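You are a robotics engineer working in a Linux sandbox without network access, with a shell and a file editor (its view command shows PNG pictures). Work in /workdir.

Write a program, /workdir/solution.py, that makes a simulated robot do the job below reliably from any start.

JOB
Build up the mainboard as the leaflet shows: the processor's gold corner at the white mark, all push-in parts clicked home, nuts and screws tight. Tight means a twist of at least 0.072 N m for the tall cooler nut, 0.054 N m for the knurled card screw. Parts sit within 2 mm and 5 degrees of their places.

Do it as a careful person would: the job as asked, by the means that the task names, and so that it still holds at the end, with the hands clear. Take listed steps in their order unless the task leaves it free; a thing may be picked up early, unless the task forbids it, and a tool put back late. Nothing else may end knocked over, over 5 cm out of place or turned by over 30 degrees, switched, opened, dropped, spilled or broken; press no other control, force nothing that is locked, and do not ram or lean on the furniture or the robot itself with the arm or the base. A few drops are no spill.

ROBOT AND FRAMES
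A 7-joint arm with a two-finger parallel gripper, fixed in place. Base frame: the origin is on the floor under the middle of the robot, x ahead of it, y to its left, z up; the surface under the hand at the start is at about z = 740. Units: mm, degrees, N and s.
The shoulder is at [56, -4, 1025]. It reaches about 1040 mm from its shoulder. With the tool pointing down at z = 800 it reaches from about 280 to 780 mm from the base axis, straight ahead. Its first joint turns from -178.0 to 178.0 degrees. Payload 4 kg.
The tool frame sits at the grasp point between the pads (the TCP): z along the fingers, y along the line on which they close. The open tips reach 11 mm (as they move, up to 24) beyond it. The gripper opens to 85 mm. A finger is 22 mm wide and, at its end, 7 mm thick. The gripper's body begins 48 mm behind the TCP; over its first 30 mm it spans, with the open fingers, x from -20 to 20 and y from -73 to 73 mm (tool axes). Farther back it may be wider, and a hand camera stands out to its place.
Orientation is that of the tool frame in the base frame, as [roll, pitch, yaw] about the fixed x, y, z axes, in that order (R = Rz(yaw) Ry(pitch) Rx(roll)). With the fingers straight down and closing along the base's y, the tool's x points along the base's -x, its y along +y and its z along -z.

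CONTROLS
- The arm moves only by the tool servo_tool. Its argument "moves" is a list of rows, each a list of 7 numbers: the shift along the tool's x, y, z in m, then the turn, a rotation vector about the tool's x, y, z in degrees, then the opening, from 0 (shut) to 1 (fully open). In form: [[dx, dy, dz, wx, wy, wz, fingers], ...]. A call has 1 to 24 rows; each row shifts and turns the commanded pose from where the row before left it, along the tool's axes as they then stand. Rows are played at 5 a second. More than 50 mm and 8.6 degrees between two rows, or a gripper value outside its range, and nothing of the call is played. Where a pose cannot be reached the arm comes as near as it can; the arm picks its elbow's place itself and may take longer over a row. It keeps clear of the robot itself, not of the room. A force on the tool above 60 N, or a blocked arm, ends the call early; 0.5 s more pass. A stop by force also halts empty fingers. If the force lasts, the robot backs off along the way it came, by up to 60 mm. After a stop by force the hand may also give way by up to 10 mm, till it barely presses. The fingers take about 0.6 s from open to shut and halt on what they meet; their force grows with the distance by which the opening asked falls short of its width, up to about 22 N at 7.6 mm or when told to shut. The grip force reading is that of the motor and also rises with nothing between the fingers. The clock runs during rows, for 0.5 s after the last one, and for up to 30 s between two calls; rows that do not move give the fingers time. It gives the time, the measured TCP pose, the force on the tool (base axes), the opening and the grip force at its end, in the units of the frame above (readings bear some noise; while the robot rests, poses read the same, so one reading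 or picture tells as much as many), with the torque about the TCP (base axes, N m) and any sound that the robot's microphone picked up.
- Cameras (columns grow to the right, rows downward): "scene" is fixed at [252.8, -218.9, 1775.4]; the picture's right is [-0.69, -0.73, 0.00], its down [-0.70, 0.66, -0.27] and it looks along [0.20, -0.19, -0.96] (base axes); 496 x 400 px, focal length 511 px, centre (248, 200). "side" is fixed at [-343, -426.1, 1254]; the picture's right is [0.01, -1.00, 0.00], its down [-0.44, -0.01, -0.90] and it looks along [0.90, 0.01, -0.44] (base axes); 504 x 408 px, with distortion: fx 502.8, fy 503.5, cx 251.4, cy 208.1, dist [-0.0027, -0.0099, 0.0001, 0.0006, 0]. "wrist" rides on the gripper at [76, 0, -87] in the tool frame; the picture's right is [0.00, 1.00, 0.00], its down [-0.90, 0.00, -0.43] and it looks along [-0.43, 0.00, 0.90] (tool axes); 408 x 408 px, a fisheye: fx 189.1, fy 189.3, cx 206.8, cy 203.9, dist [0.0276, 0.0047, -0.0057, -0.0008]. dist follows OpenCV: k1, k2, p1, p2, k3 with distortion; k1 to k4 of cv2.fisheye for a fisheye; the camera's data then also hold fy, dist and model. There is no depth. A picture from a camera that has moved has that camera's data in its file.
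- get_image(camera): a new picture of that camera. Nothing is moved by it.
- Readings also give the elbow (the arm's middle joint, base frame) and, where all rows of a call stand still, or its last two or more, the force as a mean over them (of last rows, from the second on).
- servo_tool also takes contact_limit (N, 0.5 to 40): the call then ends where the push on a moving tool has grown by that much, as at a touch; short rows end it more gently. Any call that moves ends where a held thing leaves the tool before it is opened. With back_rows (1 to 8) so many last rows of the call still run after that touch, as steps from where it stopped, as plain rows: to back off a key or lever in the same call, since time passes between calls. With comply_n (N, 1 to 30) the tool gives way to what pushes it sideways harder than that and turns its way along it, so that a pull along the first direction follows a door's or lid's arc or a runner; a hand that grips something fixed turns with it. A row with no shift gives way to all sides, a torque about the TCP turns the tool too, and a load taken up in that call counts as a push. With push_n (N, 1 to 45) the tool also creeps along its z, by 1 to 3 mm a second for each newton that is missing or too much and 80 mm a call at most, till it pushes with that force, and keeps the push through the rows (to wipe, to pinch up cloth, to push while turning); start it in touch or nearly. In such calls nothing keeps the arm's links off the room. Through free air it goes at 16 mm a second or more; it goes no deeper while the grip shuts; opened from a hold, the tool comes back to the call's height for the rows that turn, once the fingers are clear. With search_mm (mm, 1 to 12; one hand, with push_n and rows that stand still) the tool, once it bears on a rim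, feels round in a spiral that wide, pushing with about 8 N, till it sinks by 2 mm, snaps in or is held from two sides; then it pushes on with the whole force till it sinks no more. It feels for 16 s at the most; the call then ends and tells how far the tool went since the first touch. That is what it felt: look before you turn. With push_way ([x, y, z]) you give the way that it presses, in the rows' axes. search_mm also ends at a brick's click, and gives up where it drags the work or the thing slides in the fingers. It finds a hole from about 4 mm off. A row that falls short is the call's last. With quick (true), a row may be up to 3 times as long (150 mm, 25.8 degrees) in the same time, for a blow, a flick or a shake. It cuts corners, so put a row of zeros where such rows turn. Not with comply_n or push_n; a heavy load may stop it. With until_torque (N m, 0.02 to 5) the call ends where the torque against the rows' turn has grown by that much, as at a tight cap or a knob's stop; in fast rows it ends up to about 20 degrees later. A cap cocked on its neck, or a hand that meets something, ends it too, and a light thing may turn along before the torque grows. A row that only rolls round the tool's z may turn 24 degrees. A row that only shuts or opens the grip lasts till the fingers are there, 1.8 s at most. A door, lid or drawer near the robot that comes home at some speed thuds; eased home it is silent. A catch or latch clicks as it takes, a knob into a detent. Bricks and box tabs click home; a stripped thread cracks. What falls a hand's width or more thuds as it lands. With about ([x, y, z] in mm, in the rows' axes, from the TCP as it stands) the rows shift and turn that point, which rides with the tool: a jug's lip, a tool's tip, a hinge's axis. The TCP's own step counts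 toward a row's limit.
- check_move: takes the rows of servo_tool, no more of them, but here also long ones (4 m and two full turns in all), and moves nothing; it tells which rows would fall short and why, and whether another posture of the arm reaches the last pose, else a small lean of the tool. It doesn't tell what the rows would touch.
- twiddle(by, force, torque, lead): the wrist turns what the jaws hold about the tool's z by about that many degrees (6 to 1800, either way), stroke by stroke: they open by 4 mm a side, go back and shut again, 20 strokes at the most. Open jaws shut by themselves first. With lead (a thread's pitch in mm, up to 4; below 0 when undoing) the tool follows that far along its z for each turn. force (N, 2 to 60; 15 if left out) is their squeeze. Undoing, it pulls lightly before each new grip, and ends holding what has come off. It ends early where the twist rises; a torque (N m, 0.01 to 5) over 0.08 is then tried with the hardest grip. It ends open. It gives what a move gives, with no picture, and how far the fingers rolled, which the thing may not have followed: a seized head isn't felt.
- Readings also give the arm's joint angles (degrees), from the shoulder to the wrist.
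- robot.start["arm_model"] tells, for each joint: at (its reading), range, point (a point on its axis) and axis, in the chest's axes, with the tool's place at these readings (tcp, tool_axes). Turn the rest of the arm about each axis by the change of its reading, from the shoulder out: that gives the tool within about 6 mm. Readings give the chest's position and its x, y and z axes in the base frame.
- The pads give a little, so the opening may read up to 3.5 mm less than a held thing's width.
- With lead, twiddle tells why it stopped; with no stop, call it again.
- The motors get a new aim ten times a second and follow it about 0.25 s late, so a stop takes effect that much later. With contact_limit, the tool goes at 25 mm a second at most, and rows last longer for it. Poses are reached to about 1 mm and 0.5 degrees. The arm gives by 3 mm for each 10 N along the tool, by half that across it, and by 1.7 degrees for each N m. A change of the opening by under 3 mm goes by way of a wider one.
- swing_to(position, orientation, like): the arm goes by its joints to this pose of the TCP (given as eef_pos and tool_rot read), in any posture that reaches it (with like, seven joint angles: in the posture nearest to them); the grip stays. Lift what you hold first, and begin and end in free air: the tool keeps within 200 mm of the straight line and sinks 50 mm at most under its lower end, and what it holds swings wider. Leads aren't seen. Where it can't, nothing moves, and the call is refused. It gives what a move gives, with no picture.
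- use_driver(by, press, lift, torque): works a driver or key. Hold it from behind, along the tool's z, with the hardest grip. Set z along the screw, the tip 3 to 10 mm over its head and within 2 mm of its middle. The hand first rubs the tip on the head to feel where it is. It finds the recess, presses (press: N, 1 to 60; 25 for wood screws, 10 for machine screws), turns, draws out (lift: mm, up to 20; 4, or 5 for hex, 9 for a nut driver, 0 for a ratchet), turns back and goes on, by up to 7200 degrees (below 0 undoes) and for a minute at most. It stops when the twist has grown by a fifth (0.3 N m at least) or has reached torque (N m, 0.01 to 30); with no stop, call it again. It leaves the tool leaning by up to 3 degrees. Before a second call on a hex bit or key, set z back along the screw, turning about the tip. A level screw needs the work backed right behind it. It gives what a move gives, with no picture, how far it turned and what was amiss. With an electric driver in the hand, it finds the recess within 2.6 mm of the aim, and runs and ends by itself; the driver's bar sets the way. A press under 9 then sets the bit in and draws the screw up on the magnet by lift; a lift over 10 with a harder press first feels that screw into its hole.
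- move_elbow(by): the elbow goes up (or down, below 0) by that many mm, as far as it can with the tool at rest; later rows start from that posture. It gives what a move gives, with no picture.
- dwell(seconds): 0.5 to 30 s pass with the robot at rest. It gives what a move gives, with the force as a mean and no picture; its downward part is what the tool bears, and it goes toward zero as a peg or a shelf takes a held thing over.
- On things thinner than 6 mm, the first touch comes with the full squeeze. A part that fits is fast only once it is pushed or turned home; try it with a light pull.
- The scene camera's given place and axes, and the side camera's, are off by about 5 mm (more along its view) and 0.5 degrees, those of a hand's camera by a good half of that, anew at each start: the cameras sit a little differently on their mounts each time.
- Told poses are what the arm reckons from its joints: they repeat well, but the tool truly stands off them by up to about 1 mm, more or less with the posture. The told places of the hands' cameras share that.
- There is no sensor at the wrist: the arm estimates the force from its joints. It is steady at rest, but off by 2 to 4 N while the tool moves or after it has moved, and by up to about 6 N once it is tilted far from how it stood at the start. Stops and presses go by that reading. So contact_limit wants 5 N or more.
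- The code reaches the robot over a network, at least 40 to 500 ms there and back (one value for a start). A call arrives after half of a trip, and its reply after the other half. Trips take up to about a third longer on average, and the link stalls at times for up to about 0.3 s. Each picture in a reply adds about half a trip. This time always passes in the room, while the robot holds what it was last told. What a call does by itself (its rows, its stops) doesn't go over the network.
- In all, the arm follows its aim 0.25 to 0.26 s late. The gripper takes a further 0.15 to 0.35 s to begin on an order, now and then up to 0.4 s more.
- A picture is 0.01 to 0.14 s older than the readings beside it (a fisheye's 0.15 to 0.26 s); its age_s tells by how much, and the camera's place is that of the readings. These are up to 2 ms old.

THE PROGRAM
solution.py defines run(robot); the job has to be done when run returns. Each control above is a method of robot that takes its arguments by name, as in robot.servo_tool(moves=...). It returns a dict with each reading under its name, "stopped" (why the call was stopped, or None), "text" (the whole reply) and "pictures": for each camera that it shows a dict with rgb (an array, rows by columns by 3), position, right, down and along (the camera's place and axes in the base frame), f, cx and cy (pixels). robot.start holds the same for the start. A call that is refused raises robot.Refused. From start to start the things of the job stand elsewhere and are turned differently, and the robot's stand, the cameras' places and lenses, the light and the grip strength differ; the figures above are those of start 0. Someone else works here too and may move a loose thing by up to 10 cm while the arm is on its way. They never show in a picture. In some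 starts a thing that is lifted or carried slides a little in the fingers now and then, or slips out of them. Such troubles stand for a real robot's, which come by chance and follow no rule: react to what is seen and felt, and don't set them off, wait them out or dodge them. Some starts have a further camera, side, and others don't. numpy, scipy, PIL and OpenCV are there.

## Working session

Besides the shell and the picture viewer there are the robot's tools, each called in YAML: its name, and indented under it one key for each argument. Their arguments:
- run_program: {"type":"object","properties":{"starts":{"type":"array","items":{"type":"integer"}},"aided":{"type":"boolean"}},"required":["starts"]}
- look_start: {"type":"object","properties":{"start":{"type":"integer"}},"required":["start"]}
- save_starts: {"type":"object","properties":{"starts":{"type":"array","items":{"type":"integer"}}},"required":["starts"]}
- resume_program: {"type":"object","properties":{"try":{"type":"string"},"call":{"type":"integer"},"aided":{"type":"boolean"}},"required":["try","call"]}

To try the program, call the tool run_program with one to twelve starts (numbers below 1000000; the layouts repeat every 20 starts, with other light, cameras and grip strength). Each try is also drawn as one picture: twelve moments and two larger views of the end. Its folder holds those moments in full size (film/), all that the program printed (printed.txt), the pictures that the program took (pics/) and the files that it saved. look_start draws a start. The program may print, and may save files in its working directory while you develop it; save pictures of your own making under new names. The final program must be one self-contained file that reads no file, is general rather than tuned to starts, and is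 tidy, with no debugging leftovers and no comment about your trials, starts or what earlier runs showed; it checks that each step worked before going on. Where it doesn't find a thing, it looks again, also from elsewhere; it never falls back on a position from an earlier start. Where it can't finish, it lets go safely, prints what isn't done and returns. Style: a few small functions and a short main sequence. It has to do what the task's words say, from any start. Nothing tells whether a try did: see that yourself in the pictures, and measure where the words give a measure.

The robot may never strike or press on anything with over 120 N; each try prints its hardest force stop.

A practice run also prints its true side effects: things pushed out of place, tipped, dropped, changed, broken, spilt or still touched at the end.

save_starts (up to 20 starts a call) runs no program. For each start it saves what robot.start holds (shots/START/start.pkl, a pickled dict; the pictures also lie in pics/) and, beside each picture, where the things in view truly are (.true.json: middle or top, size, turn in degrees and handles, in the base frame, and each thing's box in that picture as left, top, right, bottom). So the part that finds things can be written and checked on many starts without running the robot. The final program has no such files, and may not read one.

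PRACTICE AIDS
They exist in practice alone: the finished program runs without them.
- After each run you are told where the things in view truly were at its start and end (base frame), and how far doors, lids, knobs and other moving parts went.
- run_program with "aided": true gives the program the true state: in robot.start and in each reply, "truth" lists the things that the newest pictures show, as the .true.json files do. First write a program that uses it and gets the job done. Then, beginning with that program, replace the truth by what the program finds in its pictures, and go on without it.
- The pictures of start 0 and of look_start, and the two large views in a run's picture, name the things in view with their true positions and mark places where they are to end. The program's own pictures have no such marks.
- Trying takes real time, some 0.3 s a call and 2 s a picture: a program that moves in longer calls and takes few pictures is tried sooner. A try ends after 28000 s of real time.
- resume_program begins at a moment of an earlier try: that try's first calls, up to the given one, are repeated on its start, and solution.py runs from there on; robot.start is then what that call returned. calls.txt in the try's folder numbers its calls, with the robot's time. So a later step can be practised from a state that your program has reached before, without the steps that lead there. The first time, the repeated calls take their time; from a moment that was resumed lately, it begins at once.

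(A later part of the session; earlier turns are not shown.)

```bash
cd /workdir; cat src/d_arm.py src/e_world.py
```

```text
# ---------------------------------------------------------------- the arm

UPPER_ARM, FOREARM, WRIST = 420.8, 314.3, 309.5
OPEN, EMPTY = 85, 0.7


def pointing_down(yaw):
    """The tool straight down, with the camera on the side that `yaw` points to."""
    return spin(Z, yaw + 180) @ spin(Y, 180)


class Arm:
    """Keeps the pose that the arm was last told and what it last read."""

    def __init__(self, robot):
        self.robot, self.opening, self.latched = robot, OPEN, False
        self.shoulder = np.add(robot.start['chest position'], robot.start['arm_model']['point'][0] * (X + Y))
        self.read(robot.start)
        self.aim = self.tcp

    def read(self, reply):
        self.reply, self.width, self.force = reply, reply['grip_width'], np.array(reply['ft_force'])
        self.tcp = pose(reply['eef_pos'])
        self.tcp[:3, :3] = Rotation.from_euler('xyz', reply['tool_rot'], degrees=True).as_matrix()
        for sound in re.findall('snap|pop', ' '.join(re.findall('heard:.*', reply['text']))):
            self.latched = sound == 'snap'
        if 'left the tool' in str(reply.get('stopped')):
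            raise Trouble('the part slipped out of the hand')

    def posture(self, tool):
        """The joint angles for a tool pose with the elbow up, and how awkward they are: infinite out of reach."""
        wrist = tool[:3, 3] - WRIST * tool[:3, 2] - self.shoulder
        reach = norm(wrist)
        if not 290 < reach < UPPER_ARM + FOREARM - 4 or wrist[2] < 0 and norm(wrist[:2]) < 300:
            return None, np.inf
        elbow = np.arccos((reach ** 2 - UPPER_ARM ** 2 - FOREARM ** 2) / (2 * UPPER_ARM * FOREARM))
        lean = np.arccos(wrist[2] / reach) - np.arcsin(FOREARM * np.sin(elbow) / reach)
        swing, lean, elbow = np.degrees([np.arctan2(wrist[1], wrist[0]), lean, elbow])
        rest = (spin(Z, swing) @ spin(Y, lean + elbow))[:3, :3].T @ tool[:3, :3] * (-1, -1, 1)
        roll, bend, twist = np.degrees([np.arctan2(rest[1, 2], rest[0, 2]), np.arccos(rest[2, 2].clip(-1, 1)),
                                        np.arctan2(rest[2, 1], -rest[2, 0])])
        if abs(roll) > 125:
            roll, bend, twist = roll - 180 * np.sign(roll), -bend, twist - 180 * np.sign(twist)
        if abs(bend) > 110 or abs(twist) > 160:
            return None, np.inf
        strain = max(abs(twist) - 100, 0) / 30 + max(25 - abs(bend), 0) / 10 + max(abs(bend) - 95, 0) / 10 + max(reach - 715, 0) / 14
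        return np.array([swing, lean, 0, elbow, -roll, bend, -twist]), strain

    def eased(self, tool, limit):
        """The pose, leant outward by up to `limit` degrees where the arm is at full stretch, and how awkward it is."""
        if norm(tool[:3, 3] - WRIST * tool[:3, 2] - self.shoulder) < 718:
            return tool, self.posture(tool)[1]
        axis = unit(np.cross(tool[:3, 3] - self.shoulder, Z))
        leant = [nudged(tool, 0, axis * angle) for angle in range(limit + 1)]
        costs = [self.posture(option)[1] + angle for angle, option in enumerate(leant)]
        return leant[np.argmin(costs)], min(costs)

    def tool_at(self, angles):
        tool = pose(self.shoulder)
        for roll, bend, length in zip(angles[0:6:2] * (1, -1, -1), angles[1:6:2], (UPPER_ARM, FOREARM, WRIST)):
            tool = tool @ spin(Z, roll) @ spin(Y, bend) @ pose(length * Z)
        return tool @ spin(Z, 180 - angles[6])

    def play(self, rows, **options):
        for first in range(0, len(rows), 24):
            self.read(self.robot.servo_tool(moves=rows[first:first + 24], **options))
            if self.reply['stopped']:
                break

    def glide(self, *targets, step=45, **options):
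        """Straight moves through the targets; tells whether the last was reached."""
        rows = []
        for target in targets:
            shift, turn = target[:3, 3] - self.aim[:3, 3], turn_of(inv(self.aim) @ target)
            count = int(max(norm(shift) / step, norm(turn) / 8)) + 1
            for n in range(count):
                axes = (self.aim @ pose(turn=turn * n / count))[:3, :3]
                rows.append([*map(float, shift @ axes / count / 1000), *map(float, turn / count), float(self.opening / OPEN)])
            self.aim = target
        self.play(rows, **options)
        arrived = not self.reply['stopped'] and norm((self.tcp - self.aim)[:3, 3]) < 6
        if not arrived:
            self.aim = self.tcp
        return arrived

    def swing(self, target):
        """A move by the joints, in short stages, which also sets the elbow up again; tells whether it went through."""
        now, goal = self.reply['joint angles'], self.posture(target)[0]
        stages = np.linspace(now, goal, int(abs(goal - now)[:6].max() / 45) + 2)[1:]
        for angles, tool in zip(stages, [*map(self.tool_at, stages[:-1]), target]):
            turn = Rotation.from_matrix(tool[:3, :3]).as_euler('xyz', degrees=True)
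            try:
                self.read(self.robot.swing_to(position=tool[:3, 3].tolist(), orientation=turn.tolist(), like=angles.tolist()))
                self.aim = tool
            except self.robot.Refused:
                self.glide(tool)
            if self.reply['stopped']:
                return False
        return True

    def grip(self, opening):
        self.opening = min(max(opening, 0), OPEN)
        self.play([[0, 0, 0, 0, 0, 0, float(self.opening / OPEN)]] * 3)

    def settle(self):
        self.read(self.robot.dwell(seconds=0.5))
        self.aim = self.tcp

    def correct(self):
        """Takes out what the arm still lacks of its aim."""
        target = self.aim
        self.settle()
        if norm((self.tcp - target)[:3, 3]) > 0.5:
            self.glide(target)

    def push(self, force, **options):
        down = (-Z @ self.tcp[:3, :3]).tolist()
        self.play([[0, 0, 0, 0, 0, 0, float(self.opening / OPEN)]] * 6, push_n=force, push_way=down, **options)
        self.aim = self.tcp

    def ease(self, idle):
        """Gives way till the force is back at what it read in free air."""
        self.settle()
        axes = self.tcp[:3, :3]
        if norm(self.force - idle) > 3:
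            self.glide(pose(axes @ ((self.force - idle) @ axes * (0.15, 0.15, 0.3))) @ self.aim)

    def hand(self):
        return Thing('hand', hand(round(self.width)), self.tcp)

    def within_reach(self, tool):
        """The pose itself, or else one leant outward or shifted toward or away from the robot that the arm reaches with ease."""
        outward = unit((tool[:3, 3] - WRIST * tool[:3, 2] - self.shoulder) * (X + Y))
        best, least = tool, 60 * self.posture(tool)[1]
        for shift, lean in itertools.product(sorted(range(-400, 200, 10), key=abs), (0, 2, 4, 7)):
            if abs(shift) + lean < least:
                option = nudged(tool, outward * shift, np.cross(outward, Z) * lean)
                cost = 60 * self.posture(option)[1] + abs(shift) + lean
                if cost < least:
                    best, least = option, cost
        return best


# ---------------------------------------------------------------- the work place

class World:
    """The arm, and what is known about the things round it."""

    def __init__(self, robot):
        self.arm, self.lens = Arm(robot), Lens(robot.start['pictures']['wrist'])
        self.mount, self.gain, self.level, self.held = np.eye(4), np.ones(3), 740, None
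        self.board, self.table, self.leaflet = Thing('board', BOARD), Thing('table', None), Thing('leaflet', LEAFLET)
        self.furniture = {kind.name: Thing(kind.name, kind.shape, None, kind) for kind in FURNITURE}
        self.parts = [Thing(kind.name, kind.shape, None, kind, 'home' if kind.homes[0] and not kind.twist else 'loose')
                      for kind in PARTS for _ in kind.seats]
        self.things = [self.board, self.table, self.leaflet, Thing('floor', FLOOR, np.eye(4)), *self.furniture.values(), *self.parts]

    def others(self, *apart):
        return [thing for thing in self.things if thing.pose is not None and thing not in apart]

    def carried(self, tool):
        """The hand at a tool pose, and what it holds."""
        load = [self.held[0].at(tool @ self.held[1])] if self.held else []
        return [self.arm.hand().at(tool), *load]

    def room(self, tools):
        """How far the hand and what it holds stay from everything else at these tool poses."""
        obstacles = Obstacles(self.others(self.held and self.held[0]))
        return min(obstacles.room(thing) for tool in tools for thing in self.carried(tool))

    def raised(self, tool, height):
        """The pose lifted till all that the arm carries is that high above the table."""
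        lowest = min(carry(thing.pose, thing.shape.hull)[:, 2].min() for thing in self.carried(tool))
        return self.arm.within_reach(pose(max(self.level + height - lowest, 0) * Z) @ tool)

    def route(self, target):
        """Poses over the hand and over the target, no higher than it takes, and whether a straight move may join them."""
        arm, routes = self.arm, []
        for height in range(50, 300, 15):
            start, end = self.raised(arm.aim, height), self.raised(target, height)
            path = between(start, end, 16)
            postures = [arm.posture(tool)[0] for tool in path]
            straight = (all(angles is not None for angles in postures) and abs(np.diff(postures, axis=0)).max() < 20
                        and abs(postures[0] - arm.reply['joint angles']).max() < 25)
            if not straight:
                first = arm.reply['joint angles'] if postures[0] is None else postures[0]
                path = [arm.tool_at(angles) for angles in np.linspace(first, postures[-1], 16)]
            routes.append((self.room(path), start, end, straight))
            if routes[-1][0] > 15:
                break
        return max(routes, key=lambda route: route[0])[1:]

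    def travel(self, target):
        """Up, across and down to the target."""
        arm = self.arm
        for attempt in range(3):
            start, end, straight = self.route(target)
            if straight and not attempt:
                arrived = arm.glide(start, end, target)
            else:
                arm.glide(start)
                arrived = not arm.reply['stopped'] and arm.swing(end) and arm.glide(target)
            if arrived:
                return
            if arm.reply['stopped']:
                break
            arm.settle()
        raise Trouble('the arm did not get where it was sent')

    def snap(self):
        self.arm.settle()
        picture = self.arm.robot.get_image(camera='wrist')['pictures']['wrist']
        return View(picture, self.arm.hand(), self.lens, self.mount, self.gain)

    def look(self, point, yaw, distance, tilt=0):
        """A picture of a point from that far above it, the camera facing `yaw` from the fingers."""
        tool = pointing_down(yaw) @ spin(Y, tilt)
        tool[:3, 3] = point - tool[:3, :3] @ (CAMERA + distance * Z)
        while self.room([self.arm.within_reach(tool)]) < 20:
            tool[2, 3] += 15
        self.travel(self.arm.within_reach(tool))
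        return self.snap()

    def bearing(self, point):
        return np.degrees(np.arctan2(*(point - self.arm.shoulder)[1::-1]))

    def look_closely(self, thing):
        point = thing.centre()
        return [self.look(point, self.bearing(point) + turn, 135 + thing.shape.radius / 2, -32) for turn in (-75, 75)]

    def spots(self, middle, radius, count=30000):
        """Random spots just above the table, round a point."""
        spots = np.c_[rng.uniform(-radius, radius, (count, 2)) + middle[:2], self.level + rng.uniform(5, 35, count)]
        return spots[norm(spots[:, :2] - middle[:2], axis=1) < radius]


def guess_gain(rgb):
    """A first white balance, from all that has the hue of the table."""
    rgb = rgb.reshape(-1, 3).astype(float)
    wood = (rgb[:, 0] > 100) & (rgb[:, 0] > 1.1 * rgb[:, 1]) & (rgb[:, 0] > 1.45 * rgb[:, 2])
    return PAINTS['wood'][1] / np.median(rgb[wood], axis=0) * 1.1 if wood.sum() > 500 else np.ones(3)


def find_board(world):
    """Looks for the board where the first picture suggests it, and then all round the robot."""
    arm, board = world.arm, world.board
    picture = arm.reply['pictures']['wrist']
    world.gain = guess_gain(picture['rgb'])
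    view = View(picture, arm.hand(), world.lens, world.mount, world.gain)
    spots = world.spots(arm.shoulder, 900)
    hint = np.median(Finder(BOARD, [view], []).guesses(spots, [np.eye(4)])[:, :3, 3], axis=0)
    for yaw in world.bearing(hint) + np.array([0, -45, 45, -90, 90]):
        view = world.look(carry(spin(Z, yaw), (540, 0, world.level)) + arm.shoulder * (X + Y), yaw, 420)
        world.gain = guess_gain(view.rgb)
        view.correct(world.mount, world.gain)
        finder = Finder(BOARD, [view], [])
        board.pose = finder.climb(finder.guesses(spots, [pose(world.level * Z)]), (30, 30, 0, 0, 0, 15))[0]
        if fit(board, [view], [], (10, 10, 5, 0.5, 0.5, 3)) > 0.22 and finder.rate(board.pose[None])[1][0] > 5000:
            return view
    raise Trouble('the board was not found')


def survey(world):
    """Pictures of the whole work place, and of the board from all sides."""
    def look(x, y, turn, distance, tilt=0):
        return world.look(carry(world.board.pose, (x, y, 0)), yaw_of(world.board.pose) + 90 + turn, distance, tilt)
    views = [look(0, -10, -90, 230, -20), look(0, -10, 90, 230, -20)]
    views += [look(x, -130, 0, 280) for x in (310, 110, -110, -310)]
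    views += [look(x, 120, 0, 280, 10) for x in (-310, -110, 110, 310)]
    return views + [look(x, y, turn, 160, -20) for x, y, turn in ((60, 50, -90), (-60, 50, -90), (-60, -50, 90), (60, -50, 90))]


def adjust(world, views):
    """Moves the camera on the hand, and the board, till the board's edges and the finger pads fit in all the views."""
    board, drift = world.board, np.zeros(12)
    stiffness = np.diag(1 / np.square([4, 4, 4, 0.5, 0.5, 0.5, 10, 10, 1, 0.01, 0.01, 3]))
    for reach in (14, 8, 5, 2.5, 1.5, 1.5):
        edges, slopes, centre = [], [], board.centre()
        for view in views[:4 if reach > 3 else None]:
            found = [find_edges(view, board, [], reach), find_edges(view, Thing('pads', PADS, view.hand.pose), [], reach)]
            for seen, on_board in zip(found[:1 + (reach < 2)], (1, 0)):
                edges.append(seen)
                slopes.append(np.c_[-seen.slopes(view.eye) @ np.kron(np.eye(2), view.pose[:3, :3]), on_board * seen.slopes(centre)])
        change = solve(edges, slopes, stiffness, drift, reach)[0]
        drift += change
        world.mount = world.mount @ pose(change[:3], change[3:6])
        board.pose = pose(centre + change[6:9], change[9:]) @ pose(-centre) @ board.pose
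        for view in views:
            view.correct(world.mount, world.gain)


def calibrate(world, views):
    """Finds the camera's true place and the board's pose; only then do the first two views, from the sides, agree with the rest."""
    first = pose((*world.board.pose[:2, 3], world.level), Z * yaw_of(world.board.pose))
    for scatter in (0, *[3] * 11):
        world.mount, world.board.pose = pose(rng.normal(0, scatter, 3)), first
        for view in views:
            view.correct(world.mount, world.gain)
        adjust(world, views)
        agreements = [agreement(world.board, [view], []) for view in views]
        if min(agreements[:2]) > 0.75 * np.median(agreements[2:]):
            world.level = world.board.pose[2, 3]
            return
    raise Trouble('the pictures of the board do not agree with each other')


def measure_table(world, views):
    """The table reaches as far as wood is seen; the leaflet stands where the wood ends behind the board."""
    steps = np.arange(-600, 600, 4)
    grid = np.dstack([*np.meshgrid(steps, steps), np.zeros((len(steps),) * 2)])
    votes = []
    for view in views:
        where = view.index(carry(world.board.pose, grid))
        shown = view.render([world.board])[0][where] > 5000
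        votes.append(shown * np.sign(paint_odds()[view.code[where], list(PAINTS).index('wood')] - 1))
    wood = np.sign(np.sum(votes, axis=0))
    left, front = (steps[np.cumsum(near.clip(-0.2, 1).sum(0)).argmin() + 1] for near in (wood[100:190], wood[:150, 60:240].T))
    world.table.shape, world.table.pose = Shape(box('wood', left, 600, front, 600, -25, 0), step=20), world.board.pose
    fit(world.table, views, world.others(world.table), (10, 10, 0.1, 0.01, 0.01, 0.3), (8, 4, 2))
    lines = []
    for yaw in np.arange(-40, 41, 1.5):
        along, behind = np.moveaxis(carry(spin(Z, -yaw), grid[90:211, 90:211])[..., :2], 2, 0)
        stencil = (abs(along) < 210) * (abs(behind) < 25) * -np.sign(behind)
        match = cv2.filter2D(wood, -1, stencil) * (grid[..., 1] > 160)
        lines.append((match.max(), yaw, match.argmax()))
    _, yaw, place = max(lines)
    world.leaflet.pose = world.board.pose @ pose(grid.reshape(-1, 3)[place], yaw * Z) @ spin(X, -28.4)
    fit(world.leaflet, views, world.others(world.leaflet), (20, 10, 0.1, 0.05, 0.05, 3), (12, 6, 3))
```

```bash
cd /workdir; cat src/f_find.py src/g_plan.py
```

```text
# ---------------------------------------------------------------- finding the things

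SEARCH_ORDER = [('graphics card',), ('network card',), ('processor sink',), ('fan',), ('regulator sink',), ('chipset sink',),
                ('memory card',), ('processor',), ('nut', 'screw', 'beeper', 'coin cell')]
SURE, DOUBTFUL = 0.06, 0.025


def resting(shape, turn, level):
    """The shape turned that way, with its lowest point at that level."""
    return pose((level - carry(pose(turn=turn), shape.hull)[:, 2].min()) * Z, turn)


def homes(world, kind):
    name, places = kind.homes
    return [world.furniture[name].pose @ pose(place) for place in places]


def send_home(world):
    """Puts the untouched parts onto their places on the tray and the rack."""
    for kind in PARTS:
        for part, home in zip([part for part in world.parts if part.kind is kind], homes(world, kind)):
            if part.state == 'home':
                part.pose = home


def refit(thing, views, others, reaches):
    """Fits a thing that rests on something; a flat one stays flat."""
    tilt = 4 if 'card' in thing.name or abs(thing.pose[2, 2]) < 0.999 else 0.3
    return fit(thing, views, others, (3, 3, 3 if thing.kind.seats else 0.1, tilt, tilt, 4), reaches)


def variants(kind, frame, others, askew):
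    """The ways in which a thing could lie about where a pose has it."""
    shape, middle = kind.shape, pose(kind.shape.middle[0])
    if not shape.rod.all():
        return [frame @ middle @ turn @ inv(middle) for turn in CUBE_TURNS
                if (askew or turn[2, 2] > 0.9) and np.allclose(abs(turn[:3, :3]) @ shape.half[0], shape.half[0], 0.5)]
    centre = carry(frame, shape.centre)
    grounds = centre[2] + 500 - cast(others, centre + 500 * Z, unit(np.array([X, Y, -X, -Y]) * 6 - 500 * Z))[0]
    stances = [spin(Z, yaw) @ resting(shape, turn, ground) for ground in {grounds.min().round(), grounds.max().round()}
               for turn in kind.stances for yaw in range(0, 360, 90 if turn is ON_BACK else 360)]
    return [pose((centre - carry(stance, shape.centre)) * (X + Y)) @ stance for stance in stances]


def candidates(world, kind, finder, others, askew):
    """The poses of a thing that suit the colours best, at a few places."""
    shape, table, small = kind.shape, world.table, kind.shape.rod.all()
    spots = carry(table.pose, rng.uniform((*table.shape.low[0, :2], 2), (520, 350, 45), (100000, 3)))
    stride, tilt = 2 + shape.radius / 6, 20 * (askew and not small)
    rise = 30 if askew else 12 * bool(kind.seats)
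    freedom = np.array([stride, stride, rise / 4, tilt, tilt, np.degrees(stride / shape.radius)])
    guesses = finder.guesses(spots, [resting(shape, turn, world.level) for turn in kind.stances], rise)
    places = finder.climb(guesses, freedom, 10 + tilt // 2, 15 if small else 4)
    poses = np.array([variant for place in places for variant in variants(kind, place, others, askew)])
    for share in np.linspace(0, 1, 8):
        poses = finder.improved(poses, freedom * ((1, 1, 0, 0, 0, 2) if small else 0.4), share)
    return list(finder.distinct(poses, 60 if small else 16, 5 if small else 16))


def dot_votes(frame, views, others):
    """How many more of the views show the light dot on a beeper's top than show a plain top."""
    angles, top, votes = np.linspace(0, 2 * np.pi, 12), carry(frame, 14.5 * Z), 0
    rings = carry(frame, [np.c_[radius * np.cos(angles), radius * np.sin(angles), [14.5] * 12] for radius in (0.7, 1.8, 3.8)])
    for view in views:
        free = view.render(others)[0][view.index(top)]
        if unit(view.eye - top) @ frame[:3, 2] > 0.45 and norm(view.eye - top) < min(free + 3, 350):
            grey = sample(view.image, view.project(rings)).mean(2)
            votes += np.sign(grey[:2].max() - np.median(grey[2]) - 15)
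    return votes


def plausible(thing, views, others, obstacles):
    """From 0 to 1, whether the thing could rest as it is, and whether a beeper has its dot at the right end."""
    odds = (1 - 0.3 * (thing.pose[2, 2] < 0.9)) / (1 + (obstacles.room(thing, enough=10) / min(thing.shape.radius / 4, 6)) ** 2)
    if thing.name == 'beeper':
        top, bottom = (dot_votes(thing.pose @ end, views, others) for end in (np.eye(4), pose(14.5 * Z, ON_HEAD)))
        odds *= 1 if top > 0 else 0.4 if top == 0 and bottom <= 0 else 0.15
    return odds


def placings(world, things, views, others):
    """Things of one kind in many poses, each marked for how well it suits colours and edges and could rest there."""
    kind, known = things[0].kind, [thing.pose for thing in things if thing.pose is not None]
    finder, obstacles = Finder(kind.shape, views, others), Obstacles(others)
    at_home = [home for home in homes(world, kind) if all(norm((home - other.pose)[:3, 3]) > 5 for other in others)]
    askew, small = 'card' in kind.name or any(thing.state == 'lost' for thing in things), kind.shape.rod.all()

    def placed(frame):
        tried = things[0].at(frame)
        tried.views = sorted(views, key=lambda view: norm(view.eye - tried.centre()) + 500 * (not view.shows(tried.centre())))[:4]
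        match = refit(tried, tried.views, others, (3, 1.5) if small else (8, 4, 2, 1.5))
        (gain,), (cover,) = finder.rate(tried.pose[None])
        odds = plausible(tried, views, others, obstacles)
        for home in at_home:
            if norm((tried.pose - home)[:3, 3] * (1, 1, 0.5)) < 3 and tried.pose[2, 2] > 0.99:
                odds, tried.pose[2, 3] = 1.5, home[2, 3]
        tried.mark = match ** 2 * odds * max(gain + 0.8 * cover, 0.01 * cover) / kind.shape.skin()[3]
        return tried

    found = [placed(frame) for frame in at_home + known + candidates(world, kind, finder, others, askew)]
    if not small:
        found += map(placed, variants(kind, max(found, key=lambda tried: tried.mark).pose, others, False))
    for rank in (3, 2, 1, 0, 0) * 4 * int(askew and not small):
        near = sorted(found, key=lambda tried: -tried.mark)[rank % len(found)].pose
        found.append(placed(finder.shaken(near[None], np.array([4, 4, 4, 8, 8, 5]))[0, 1 + len(found) % 2]))
    return found


def search(world, things, views):
    """Shares the best poses out among things that look alike, no two at one place."""
    others, found = world.others(*things), []
    for name in dict.fromkeys(thing.name for thing in things):
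        found += placings(world, [thing for thing in things if thing.name == name], views, others)
    found.sort(key=lambda tried: -tried.mark)
    marks, best = np.zeros((len(things), len(found))), {}
    for tried in reversed(found):
        place = next(n for n, first in enumerate(found) if norm(first.centre() - tried.centre()) < 14 + 0.3 * tried.shape.radius)
        for n in np.flatnonzero([thing.kind is tried.kind for thing in things]):
            marks[n, place], best[n, place] = np.sqrt(tried.mark * tried.shape.skin()[3]) + 1, tried
    for n, place in zip(*linear_sum_assignment(marks, maximize=True)):
        tried = best.get((n, place), things[n])
        things[n].pose, things[n].views, things[n].mark = tried.pose, tried.views, tried.mark


def make_sure(world, group, views):
    """Looks closely at each of these things and searches again while any is in doubt; gives the views with the new ones."""
    seen = []
    for _ in range(4):
        unseen = [part for part in group if part.kind.seats and all(norm(part.centre() - point) > 30 for point in seen)]
        doubtful = group if unseen else [part for part in group if part.mark < SURE]
        for part in sorted(unseen, key=lambda part: world.bearing(part.centre())):
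            views, seen = views + world.look_closely(part), [*seen, part.centre()]
        if doubtful:
            search(world, doubtful, views)
    return views


def find_furniture(world, views):
    rack = world.furniture['rack']
    for thing in list(world.furniture.values()) * 2:
        search(world, [thing], views)
    rack.shape, rack.pose = RACK, rack.pose @ spin(Z, 180 * (rack.pose[:3, 0] @ world.board.pose[:3, 0] < 0))
    send_home(world)


def take_stock(world, views, wanted=SEARCH_ORDER):
    """Finds those of the wanted parts that lie loose."""
    groups = [[part for part in world.parts if part.name in names and part.state in ('loose', 'lost')] for names in wanted]
    for group in filter(None, groups):
        search(world, group, views)
    for group in groups:
        views = make_sure(world, group, views)


def look_round(world):
    """Finds the board, the table and all things on it."""
    views = [find_board(world), *survey(world)]
    calibrate(world, views[1:11])
    measure_table(world, views[:11])
    world.gain = white_balance(views[:11], [world.board, world.table])
    for view in views:
        view.correct(world.mount, world.gain)
    find_furniture(world, views)
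    take_stock(world, views)


def find_again(world, part):
    """Looks for a part round where it last was and, failing that, over the whole work place."""
    point, part.state, world.arm.opening = np.append(part.centre()[:2], world.level + 10), 'lost', OPEN
    views = [world.look(point, world.bearing(point) + turn, 220, -20) for turn in (-90, 0, 90)]
    search(world, [part], views)
    if part.mark > DOUBTFUL:
        views = make_sure(world, [part], views)
    if part.mark < SURE or norm(part.centre() - point) > 130:
        take_stock(world, views + survey(world), [names for names in SEARCH_ORDER if part.name in names])
    part.state = 'loose'


def fins_lie_across(sink, view):
    steps = np.linspace(-14, 14, 57)
    top = carry(sink.pose, np.dstack([*np.meshgrid(steps, steps), np.full((57, 57), sink.shape.high[0, 2])]))
    grey = sample(view.image, view.project(top)).sum(2)
    return np.diff(grey.mean(1)).std() > np.diff(grey.mean(0)).std()


def confirm(world, part, views):
    """Fits the part, or what it stands on, anew with these pictures; tells whether they show it there."""
    fitted = world.furniture[part.kind.homes[0]] if part.state == 'home' else part
    before = fitted.pose
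    refit(fitted, [*views, *fitted.views[:2]], world.others(fitted), (2.5, 1.5) if fitted.views else (8, 4, 2, 1.5))
    send_home(world)
    match = fit(part.at(part.pose), views, world.others(part), (1, 1, 0.3, 0.3, 0.3, 0.5), (1.5,))
    upended = part.name == 'beeper' and part.pose[2, 2] > 0.9 and dot_votes(part.pose, views, world.others(part)) < 0
    if upended or match < (0.25 if fitted is part else 0.1):
        fitted.pose = before
        return False
    if part.name == 'chipset sink' and fins_lie_across(part, views[0]):
        part.pose = part.pose @ spin(Z, 90)
    fitted.views = fitted.views or views
    return True
# ---------------------------------------------------------------- choosing grasps

@dataclass
class Access:
    """How the hand gets at a part that rests at `frame`.

    It comes along `way`, opened to `opening`, and leaves with the part through the tool poses `out` and then upward."""
    frame: np.ndarray
    grasp: Grasp
    tool: np.ndarray
    opening: float
    way: np.ndarray
    cost: float
    blockers: list
    seat: bool
    out: tuple = ()


class Planner:
    """Finds grasps that suit both where a part is and where it is to go."""

    def __init__(self, world, part, fixed=()):
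        self.world, self.part = world, part
        self.obstacles = Obstacles(world.others(part))
        self.movable = np.array([thing.state not in ('', 'seated') and thing not in fixed for thing in self.obstacles.owner])
        touching = self.obstacles.gaps(part, enough=2)
        self.leeway = np.where(touching > -3, touching - 1, -np.inf)

    def rising(self, thing):
        return self.obstacles.gaps(thing, 150 * Z, 6)

    def access(self, frame, grasp, budget=np.inf, seat=False, trapped=False):
        """The best access with this grasp, if there is one that costs less than the budget."""
        arm, part, best = self.world.arm, self.part.at(frame), None
        if frame[2, :3] @ grasp.tool[:3, 2] > 0.35:
            return None
        tool, strain = arm.eased(frame @ grasp.tool, 0 if seat else 7)
        closed = Thing('hand', hand(round(grasp.width)), tool)
        if strain >= budget or self.obstacles.gaps(closed, enough=1)[~self.movable].min() < -0.3:
            return None
        hit = self.rising(part) < (np.minimum(self.leeway, 0) - 0.5 if frame is self.part.pose else 0.5)
        leaving = self.obstacles.gaps(closed, enough=6) if trapped else self.rising(closed)
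        length = 35 if arm.posture(pose(35 * Z) @ tool)[1] < 3 else 20
        ways = [tool[:3, 2] * length] + [-length * Z] * int(-0.999 < tool[2, 2] < -0.5)
        for way, play in itertools.product(ways, (6, 3)):
            opened = Thing('hand', hand(round(min(grasp.width + 2 * play, OPEN))), tool)
            ends = sum(arm.posture(pose(shift) @ tool)[1] for shift in (-way, 20 * Z))
            cost = strain + ends / 6 + (play < 6) + (way is not ways[0]) * 0.3
            if cost >= budget or Obstacles([part]).room(opened, -way, 2) < 1:
                continue
            gaps = np.min([leaving, self.obstacles.gaps(opened, -way, 6), self.rising(opened.at(pose(-way) @ tool))], axis=0)
            blocked = self.movable & (hit | (gaps < 1))
            blockers, room = list(dict.fromkeys(self.obstacles.owner[blocked])), gaps[~blocked].min()
            cost += 2 / (max(room, 0) + 0.5) + 12 * len(blockers)
            if room > -0.3 and cost < budget:
                best, budget = Access(frame, grasp, tool, grasp.width + 2 * play, way, cost, blockers, seat), cost
        return best

    def best(self, pairs, budget=np.inf, seat=False):
        """Of pairs of a pose and (cost, grasp), the cheapest access and its whole cost."""
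        found = None
        for frame, (cost, grasp) in pairs:
            access = cost < budget and self.access(frame, grasp, budget - cost, seat)
            if access:
                found, budget = access, cost + access.cost
        return found, budget

    def escape(self, pick):
        """Grows a random tree of moves till one lets the part rise; gives the tool poses that lead there."""
        closed = Thing('hand', hand(round(pick.grasp.width)), pick.tool)
        limits = [(self.part, self.leeway), (closed, self.obstacles.gaps(closed, enough=2) - 0.5)]

        def free(frame, way):
            change = frame @ inv(pick.frame)
            return self.world.arm.posture(change @ pick.tool)[1] < 4 and all(
                (self.obstacles.gaps(thing.at(change @ thing.pose), way, 2) >= limit).all() for thing, limit in limits)

        marks, middle = self.part.shape.marks, pose(self.part.shape.centre)
        paths, places = [[pick.frame]], [carry(pick.frame, marks)]
        for _ in range(900):
            aim = nudged(pick.frame @ middle, rng.normal((0, 0, 20), (40, 40, 20)), rng.normal(0, 15, 3)) @ inv(middle)
            distances = norm(np.array(places) - carry(aim, marks), axis=2).max(1)
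            path = paths[distances.argmin()]
            steps = between(path[-1], aim, int(distances.min() / 2) + 2)[1:16]
            steps = list(itertools.takewhile(lambda frame: free(frame, 0 * Z), steps))
            if steps:
                paths.append(path + steps[-1:])
                places.append(carry(steps[-1], marks))
                if free(steps[-1], 150 * Z):
                    return [frame @ inv(pick.frame) @ pick.tool for frame in paths[-1][1:]]
        return None

    def picks(self):
        """The accesses to the part where it lies, the best first."""
        part, picks, budget = self.part, [], np.inf
        trapped = (self.rising(part) < np.minimum(self.leeway, 0) - 0.5)[~self.movable].any()
        for grasp in sorted(part.kind.grasps, key=lambda grasp: grasp.cost):
            pick = grasp.cost < budget and self.access(part.pose, grasp, budget - grasp.cost, trapped=trapped)
            if pick:
                pick.cost += 2.5 * sum(grasp.like(other) for other in part.missed)
                picks.append(pick)
                budget = min(budget, grasp.cost + pick.cost + 6)
        picks.sort(key=lambda pick: pick.grasp.cost + pick.cost)
        if not trapped:
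            return picks
        for pick in picks[:8]:
            pick.out = self.escape(pick)
            if pick.out:
                return [pick]
        return []

    def rests(self, count):
        """Places to put the part down: on the table, with an edge over the table's rim, or in the tray's wide holes."""
        world, kind, shape = self.world, self.part.kind, self.part.shape
        left, front = world.table.shape.low[0, :2]
        if kind.name == 'screw':
            yield from (world.furniture['tray'].pose @ pose((x, y, 10), turn * Z)
                        for x, y, _ in PART['nut'].homes[1] for turn in range(0, 360, 20))
        for _ in range(count):
            turn = kind.stances[rng.integers(len(kind.stances) - ('card' in kind.name))]
            drop = 4.5 * (kind.name == 'screw' and self.part.pose[2, 2] < -0.7)
            roll = spin(Z, 22.5 * rng.integers(16) * shape.rod.all())
            frame, place = resting(shape, turn, drop) @ roll, rng.uniform((left, front), (500, 200))
            if 'card' in kind.name and rng.random() < 0.8:
                frame = spin(Z, 90 * rng.integers(4) - yaw_of(frame)) @ frame
                frame[:2, 3] = place[0], front - min(15, 0.45 * shape.radius) - carry(frame, shape.corners[0])[:, 1].min()
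            else:
                frame = spin(Z, rng.uniform(0, 360)) @ frame
                frame[:2, 3] += np.maximum(place, np.add((left, front), 30 + shape.radius)) - carry(frame, shape.centre)[:2]
            spots = carry(frame, shape.hull)
            if spots[:, 0].min() > left + 5 and abs(spots[:, 0]).min() > 160:
                yield world.table.pose @ frame

    def onward(self, rest, lasts, budget):
        """What it costs to go on from a rest: with one of the last grasps, or else by tipping the part toward upright."""
        access, cost = self.best(((rest, last) for last in lasts), min(budget, 10))
        if access:
            return cost
        detour, halfway = 26 - 14 * rest[2, 2], -np.cos(np.arccos(rest[2, 2].clip(-1, 1)) - np.pi / 4)
        tipping = [(rest, (grasp.cost, grasp)) for grasp in self.part.kind.grasps if abs(grasp.tool[2, 2] - halfway) < 0.01]
        return detour + self.best(tipping, min(budget - detour, 8))[1]

    def best_rest(self, firsts, lasts):
        """A rest that one of the first grasps reaches, and from which the part is best taken on."""
        part, found, budget = self.part, None, np.inf
        above = Obstacles([thing for thing in self.world.others(part) if thing is not self.world.table])
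        for rest in self.rests(1500):
            room = above.room(part.at(rest), enough=50) if rest[2, 3] < self.world.level + 8 or not part.kind.twist else 50
            cost = norm(carry(rest, part.shape.centre) - part.centre()) / 150 + (50 - room) / 20
            if room > 8 and cost < budget:
                cost += self.onward(rest, lasts, budget - cost)
                put, more = self.best(((rest, first) for first in firsts), min(budget - cost, firsts[0][0] + 11))
                if put and not put.blockers:
                    found, budget = put, cost + more
        return found

    def destination(self, firsts, seat):
        """An access with one of the first grasps to where the part goes next: the seat if possible, or else a rest."""
        kind, steep = self.part.kind, -0.998 if self.part.kind.twist else -0.6
        goals = [seat @ spin(Z, turn) for turn in np.arange(0, 360, kind.repeat) if seat is not None]
        put = self.best(((goal, first) for first in firsts if first[1].tool[2, 2] < steep for goal in goals), seat=True)[0]
        if not put:
            lasts = sorted(((grasp.cost, grasp) for grasp in kind.grasps if grasp.tool[2, 2] < steep), key=lambda last: last[0])
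            lasts = [last for last in lasts[:50] if not goals or any(self.access(goal, last[1], 20, True) for goal in goals)]
            put = self.best_rest(firsts[:30], lasts)
        if not put:
            raise Trouble(f'there is no place to put the {kind.name} down')
        return put

    def plan(self, seat):
        """An access where the part is, and one with the same grasp where it goes next."""
        picks = {pick.grasp: pick for pick in self.picks()}
        if not picks:
            raise Trouble(f'there is no way to grasp the {self.part.name}')
        put = self.destination([(grasp.cost + pick.cost, grasp) for grasp, pick in picks.items()], seat)
        return picks[put.grasp], put


def shut_in(world, part, seat):
    """The loose parts that would be much harder to grasp with this one in its seat."""
    def hardship():
        return np.array([min((pick.grasp.cost + pick.cost for pick in Planner(world, other).picks()), default=99) for other in near])

    near = [other for other in world.parts if other.state == 'loose' and other is not part
            and Obstacles([part.at(seat)]).room(other, enough=70) < 70]
    before, now = hardship(), (part.pose, part.state)
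    part.pose, part.state = seat, 'seated'
    after, (part.pose, part.state) = hardship(), now
    return list(itertools.compress(near, after > before + 3))
```

```bash
cd /workdir; cat src/h_act.py; cat w/dev_spy.py; cat w/build.py
```

```text
# ---------------------------------------------------------------- moving the parts

def gap_between(shape, first, second):
    return norm(carry(first, shape.marks) - carry(second, shape.marks), axis=1).max()


def bed_down(world, part):
    """Sets a part that lies on the table exactly onto it, and a lying rod's x axis level."""
    frame = part.pose
    if part.shape.rod.all() and abs(frame[2, 2]) < 0.9:
        frame = frame @ spin(Z, np.degrees(np.arctan2(-frame[2, 0], frame[2, 1])))
    height = carry(frame, part.shape.hull)[:, 2].min() - world.level
    part.pose = pose(-height * Z * (height < 1.2)) @ frame


def let_go(world, access):
    arm = world.arm
    arm.grip(access.opening)
    world.held = None
    arm.glide(pose(-access.way) @ arm.aim)


def close_on(world, part, pick, tool):
    """Brings the open fingers to the tool pose and shuts them on the part, a little deeper after misses."""
    arm, tool = world.arm, tool @ pose(0.7 * min(len(part.missed), 2) * Z)
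    part.missed += (pick.grasp,)
    arm.glide(pose(-pick.way) @ tool)
    arm.correct()
    if arm.glide(tool, contact_limit=9):
        arm.correct()
    if norm((arm.tcp - tool)[:3, 3]) < 3:
        arm.grip(0)
    if abs(arm.width - pick.grasp.width) > 3 or arm.width < EMPTY:
        let_go(world, pick)
        raise Trouble(f'the hand missed the {part.name}')
    off = inv(arm.tcp) @ part.pose @ pick.grasp.tool
    world.held, part.state = (part, pose(off[:3, 3] * (X + Z), turn_of(off) * Y) @ inv(pick.grasp.tool)), 'loose'


def lift(world, part):
    """Lifts what the hand holds, rocking it gently where it is caught."""
    arm, top = world.arm, world.arm.aim[2, 3] + 25
    for attempt in range(12):
        if arm.glide(pose((top - arm.aim[2, 3]) * Z) @ arm.aim, contact_limit=15):
            return
        side = carry(spin(Z, 90 * attempt), X)
        arm.glide(nudged(arm.aim, 4 * side, 6 * np.cross(Z, side)), contact_limit=15)
    raise Trouble(f'the {part.name} is caught')


def pick_up(world, part, pick, wary):
    """Grasps and lifts the part; declines if a last look shows that it lies otherwise than planned."""
    arm = world.arm
    arm.opening = pick.opening
    world.travel(arm.within_reach(pose(30 * Z - pick.way) @ pick.tool))
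    if not confirm(world, part, [world.snap()]) and wary:
        raise Trouble(f'the {part.name} is not where it was')
    if gap_between(part.shape, part.pose, pick.frame) > 3:
        return False
    change = part.pose @ inv(pick.frame)
    close_on(world, part, pick, change @ pick.tool)
    for tool in pick.out:
        arm.glide(change @ tool, contact_limit=20)
    lift(world, part)
    part.missed = ()
    return True


def look_at_held(world, view):
    """Measures how the part sits in the fingers; tells how far it has slid there."""
    (part, in_hand), tcp = world.held, world.arm.tcp
    if world.arm.width < EMPTY:
        raise Trouble(f'the {part.name} is no longer in the hand')
    part.pose, tries = tcp @ in_hand, []
    for attempt in range(12):
        slip = rng.normal(size=(2, 3)) * ((4, 0, 4), (0, 8, 0)) * (attempt > 1)
        slack = (1.5, 0.3, 4, 0.5, 8, 0.5) if attempt else (0.6, 0.3, 0.45, 0.5, 1.5, 0.5)
        seen = part.at(tcp @ pose(*slip) @ in_hand)
        match = fit(seen, [view], world.others(part), slack, (8, 4, 2, 1.5), tcp[:3, :3])
        slide = gap_between(part.shape, seen.pose, part.pose)
        tries.append((match - slide / 200, slide, seen.pose))
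        if match > 0.2 and slide < 2:
            break
    match, slide, frame = max(tries, key=lambda tried: tried[0])
    if match < 0.19:
        return 0
    part.pose, world.held = frame, (part, inv(tcp) @ frame)
    return slide


def choose_anew(world, seat):
    """Where the held part can go next, as it now sits in the fingers."""
    part, in_hand = world.held
    return Planner(world, part, world.parts).destination([(0, Grasp(inv(in_hand), world.arm.width, 0))], seat)


def bring_over(world, put, seat):
    """Carries the part to just over where it goes, choosing anew if it has slid; gives the access as it is now seen."""
    arm, part = world.arm, world.held[0]
    for remaining in (3, 2, 1, 0):
        height = part.kind.depths[0] if put.seat else 4
        world.travel(arm.within_reach(pose((height + 20) * Z) @ put.frame @ inv(world.held[1])))
        view = world.snap()
        if look_at_held(world, view) < 2.5 or not remaining:
            break
        put = choose_anew(world, seat)
    anchor = world.board if put.seat else world.furniture['tray']
    seen = anchor.at(anchor.pose)
    if norm(anchor.centre() - part.centre()) < anchor.shape.radius:
        fit(seen, [view], world.others(anchor), (1, 1, 0.3, 0.05, 0.05, 0.3), (2.5, 1.5))
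    put.tool = seen.pose @ inv(anchor.pose) @ put.frame @ inv(world.held[1])
    arm.glide(pose((height + 3) * Z) @ put.tool, contact_limit=8)
    arm.correct()
    return put


def set_down(world, part, put):
    arm = world.arm
    arm.glide(pose(0.3 * Z) @ put.tool, contact_limit=6)
    part.pose, part.views = arm.tcp @ world.held[1], ()
    let_go(world, put)
    if not confirm(world, part, world.look_closely(part)):
        raise Trouble(f'the {part.name} did not stay where it was put')


def insert(world, part, put):
    """Feels the held part into its seat and pushes it home; tells whether it went in, and lifts it out again if not."""
    arm, kind = world.arm, part.kind

    def entered():
        off = (arm.tcp - put.tool)[:3, 3]
        return arm.latched or off[2] < kind.depths[1] and norm(off[:2]) < (2.5 if kind.twist else 8)

    arm.latched, idle = False, arm.force
    arm.glide(pose(-6 * Z) @ put.tool, contact_limit=6)
    if not arm.latched and (kind.click or kind.twist or not entered()):
        arm.push(kind.click or 8, search_mm=4)
    if kind.click and entered() and not arm.latched:
        arm.push(kind.click)
    inside = entered()
    arm.ease(idle)
    if not inside:
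        arm.glide(pose(20 * Z) @ arm.aim, contact_limit=15)
    return inside


def press(world, part):
    """Presses a part home with the tips of the shut fingers."""
    arm, top = world.arm, (part.kind.middle, 0, part.shape.high[:2, 2].max())
    touches = [(part.pose, (grasp.cost, grasp)) for grasp in pinches(top, 0, (-3,), (90, 60, 120))]
    touch = Planner(world, part, world.parts).best(touches)[0]
    if touch:
        arm.opening = 0
        world.travel(pose(10 * Z) @ touch.tool)
        arm.correct()
        arm.glide(pose(-6 * Z) @ touch.tool, contact_limit=6)
        for force in (15, 28, 42):
            if not arm.latched:
                arm.push(force)
        arm.glide(pose(20 * Z) @ arm.aim)


def tighten(world, part):
    """Turns a nut or screw till the twist rises well past what is asked for; tells whether it did."""
    arm = world.arm
    for _ in range(3):
        arm.read(arm.robot.twiddle(by=1300, force=15, torque=1.7 * part.kind.twist, lead=0.5))
        arm.aim = arm.tcp
        if arm.reply['stopped']:
            return 'twist' in arm.reply['stopped']
    return False


def sits(world, part):
    """Whether close pictures show the part in its seat."""
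    views, seen, board = world.look_closely(part), part.at(part.pose), world.board.at(world.board.pose)
    fit(board, views, world.others(world.board), (1, 1, 1, 0.1, 0.1, 0.2), (2.5, 1.5))
    match = fit(seen, views, world.others(part), (3, 3, 3, 3, 3, 4))
    off = inv(part.pose) @ world.board.pose @ inv(board.pose) @ seen.pose
    return match > 0.25 and norm(off[:3, 3]) < 1.8 and norm(turn_of(off)) < 2.5


def fasten(world, part, put, seat):
    """Makes a part fast that has entered its seat, and checks that it is."""
    arm, kind = world.arm, part.kind
    part.pose, part.views = seat, ()
    tight = kind.twist and tighten(world, part)
    let_go(world, put)
    if kind.click and not arm.latched:
        press(world, part)
    if not (arm.latched if kind.click else tight if kind.twist else sits(world, part)):
        raise Trouble(f'the {part.name} did not go home')
    part.state = 'seated'


def deliver(world, part, put, seat):
    """Takes the held part into its seat, or to a rest if that was chosen or the part will not enter."""
    for remaining in (2, 1, 0, 0):
        put = bring_over(world, put, seat)
        if not put.seat:
            return set_down(world, part, put)
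        if insert(world, part, put):
            return fasten(world, part, put, seat)
        if not remaining:
            put, seat = choose_anew(world, None), None


def free_hand(world):
    """Lowers whatever the hand still holds till it touches, opens and rises."""
    arm = world.arm
    arm.settle()
    if world.held:
        (part, in_hand), world.held = world.held, None
        if arm.width > EMPTY:
            arm.glide(pose((world.level - carry(arm.tcp @ in_hand, part.shape.hull)[:, 2].min()) * Z) @ arm.aim, contact_limit=6)
        part.pose, part.views = arm.tcp @ in_hand, ()
        arm.grip(arm.width + 12)
    arm.glide(world.raised(arm.aim, 150))


def move(world, part, seat, waiting=()):
    """Moves the part into its seat, by way of rests where needed; with no seat, just out of the way of the waiting ones."""
    mishaps, wary = 0, True
    for _ in range(20):
        blockers = []
        try:
            bed_down(world, part)
            pick, put = Planner(world, part, waiting).plan(seat)
            blockers = pick.blockers + put.blockers + (shut_in(world, part, seat) if put.seat else [])
            if not blockers and pick_up(world, part, pick, wary):
                deliver(world, part, put, seat)
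                if seat is None or part.state == 'seated':
                    return
                wary = True
        except Trouble as trouble:
            mishaps, wary = mishaps + 1, False
            if mishaps > 7:
                raise
            print(f'{trouble}; looking again')
            free_hand(world)
            find_again(world, part)
        if blockers:
            move(world, blockers[0], None, (*waiting, part))
    raise Trouble(f'the {part.name} could not be brought to its place')


def run(robot):
    world = World(robot)
    try:
        look_round(world)
        for part, (x, y, z, yaw) in zip(world.parts, [seat for kind in PARTS for seat in kind.seats]):
            move(world, part, world.board.pose @ pose((x, y, z), yaw * Z))
    except (Trouble, robot.Refused) as trouble:
        print(f'Stopped: {trouble}. Not done:', ', '.join(part.name for part in world.parts if part.state != 'seated'))
    free_hand(world)
import pickle,time,traceback
LOG=open('log.txt','w'); EVENTS=[]
np.set_printoptions(precision=1,suppress=True,linewidth=200)
def log(*a): print(*a,file=LOG,flush=True)
class Spy:
    def __init__(s,robot): s.robot=robot; s.start=robot.start; s.Refused=robot.Refused; s.last=robot.start; s.shots=[]; s.n=0; s.world=None
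    def __getattr__(s,name):
        def call(**k):
            if s.last['clock']>CAP: raise Cap('time cap')
            try: r=getattr(s.robot,name)(**k); s.n+=1
            except s.Refused as e: log('   REFUSED',name,str(e)[:200]); raise
            if name=='get_image':
                s.shots.append(({a:(cv2.imencode('.png',b)[1] if a=='rgb' else b) for a,b in r['pictures']['wrist'].items()},{k:v for k,v in s.last.items() if k not in('pictures','arm_model','truth')},r.get('truth')))
                log(f'   #{s.n} picture {len(s.shots)-1}')
            else:
                s.last=r; w=s.world; p=np.array(r['eef_pos'])
                if w and w.board.pose is not None: p=carry(inv(w.board.pose),p)
                t=' | '.join(l for l in r['text'].split('\n') if l.split(':')[0] not in('clock','eef_pos','tool_rot','ft_force','torque','grip_width','gripper_force','joint angles','elbow','chest position','chest axes','mean force',"joints allow a turn about the tool's z of",'truth'))
                t=t.replace("the force on the tool changed by as much as was asked; the commanded pose now lies on the row's line, as far along as the tool got",'contact')
                log(f"   #{s.n} t{r['clock']:.0f} {name} {len(k.get('moves',[]))}",{a:b for a,b in k.items() if a not in('moves','position','orientation','like','seconds','push_way')} or '',p,'F',np.array(r['ft_force']),'Tz',r['torque'][2],'w',r['grip_width'],'j3 %.0f'%r['joint angles'][2],t[:500])
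            return r
        return call
SPY=None
def snapshot(tag,part,n=1,**k):
    w=SPY.world; EVENTS.append(dict(tag=tag,name=part.name,pose=part.pose,shots=list(range(len(SPY.shots)-n,len(SPY.shots))),things=[(t.name,t.pose,t.state) for t in w.things],**k))
def wrap(name):
    def deco(g):
        f=globals()[name]; globals()[name]=lambda *a,**k:g(f,*a,**k)
    return deco
def onboard(v): return SPY.world.board.pose[:3,:3].T@v
@wrap('confirm')
def _(f,world,part,views):
    b=part.pose; r=f(world,part,views)
    q=fit(part.at(part.pose),views,world.others(part),(1,1,.3,.3,.3,.5),(1.5,))
    log(f'confirm {part.name} {r} q{q:.2f} moved',onboard(part.centre()-part.at(b).centre()),turn_of(part.pose@inv(b))); snapshot('confirm',part,len(views),before=b,ok=r); return r
@wrap('look_at_held')
def _(f,world,view):
    part,before=world.held
    try: r=f(world,view)
    finally: snapshot('held',part,before=before)
    log(f'held {part.name} slide {r:.1f} q{agreement(part,[view],world.others(part)):.2f}',carry(world.held[1],part.shape.centre)-carry(before,part.shape.centre),turn_of(world.held[1]@inv(before))); return r
@wrap('sits')
def _(f,world,part):
    r=f(world,part); log('sits',part.name,r); snapshot('sits',part,2); return r
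@wrap('take_stock')
def _(f,world,views,*a):
    f(world,views,*a); snapshot('stock',world.board,len(SPY.shots)); log('stock; cpu %.0f'%time.process_time(),[(t.name[:4],round(1000*t.mark)) for t in world.things if t.mark])
@wrap('find_again')
def _(f,world,part):
    log('TROUBLE',part.name); n=len(SPY.shots); f(world,part); snapshot('again',part,len(SPY.shots)-n); log('found',part.name,carry(inv(world.board.pose),part.centre()),part.pose[2,:3].round(2).tolist(),'mark %.0f'%(1000*part.mark))
@wrap('insert')
def _(f,world,part,put):
    log('INSTALL',part.name,'seat tool at',carry(inv(world.board.pose),put.tool[:3,3]),'z',onboard(put.tool[:3,2]).round(2).tolist()); r=f(world,part,put); log('entered',r); return r
@wrap('fasten')
def _(f,world,part,put,seat):
    f(world,part,put,seat); log('DONE',part.name,'t%.0f'%SPY.last['clock'])
_print=print
def print(*a,**k):
    _print(*a,**k)
    if 'file' not in k: log('SAID',*a)
class Cap(Exception): pass
CAP=2700
_plan=Planner.plan
def plan(self,seats):
    t0=time.process_time(); pick,put=_plan(self,seats); B=inv(self.world.board.pose)
    log(f'PLAN {self.part.name}',carry(B,self.part.centre()),'up',self.part.pose[2,:3].round(2).tolist(),'->','seat' if put.seat else carry(B@put.frame,self.part.shape.centre),f'cost {pick.grasp.cost:.1f}+{pick.cost:.1f}+{put.cost:.1f} w{pick.grasp.width:.1f} z',(B@pick.tool)[:3,2].round(2).tolist(),'out',len(pick.out),[b.name for b in pick.blockers+put.blockers],f'cpu {time.process_time()-t0:.0f}')
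    return pick,put
Planner.plan=plan
_world=World.__init__
def _init(self,robot): _world(self,robot); robot.world=self
World.__init__=_init
def dump():
    w=SPY.world
    pickle.dump(dict(shots=SPY.shots,events=EVENTS,mount=w.mount,gain=w.gain,table=(w.table.shape.low,w.table.shape.high) if w.table.shape else None,things=[(t.name,t.pose,t.state) for t in w.things],start={k:v for k,v in SPY.start.items()}),open('rec.pkl','wb'))
@wrap('run')
def _(f,robot):
    global SPY
    SPY=Spy(robot)
    try: f(SPY)
    except Cap: print('CAP; not done:',[p.name for p in SPY.world.parts if p.state!='seated'])
    except Exception: print(traceback.format_exc()[-600:])
    print('t%.0f'%SPY.last['clock']); log('cpu',time.process_time()); dump()
import glob,sys
src=''.join(open(f).read() for f in sorted(glob.glob('/workdir/src/[a-y]_*.py')))
for f in sys.argv[1:]: src+='\n\n'+open(f).read()
open('/workdir/solution.py','w').write(src.rstrip()+'\n')
```

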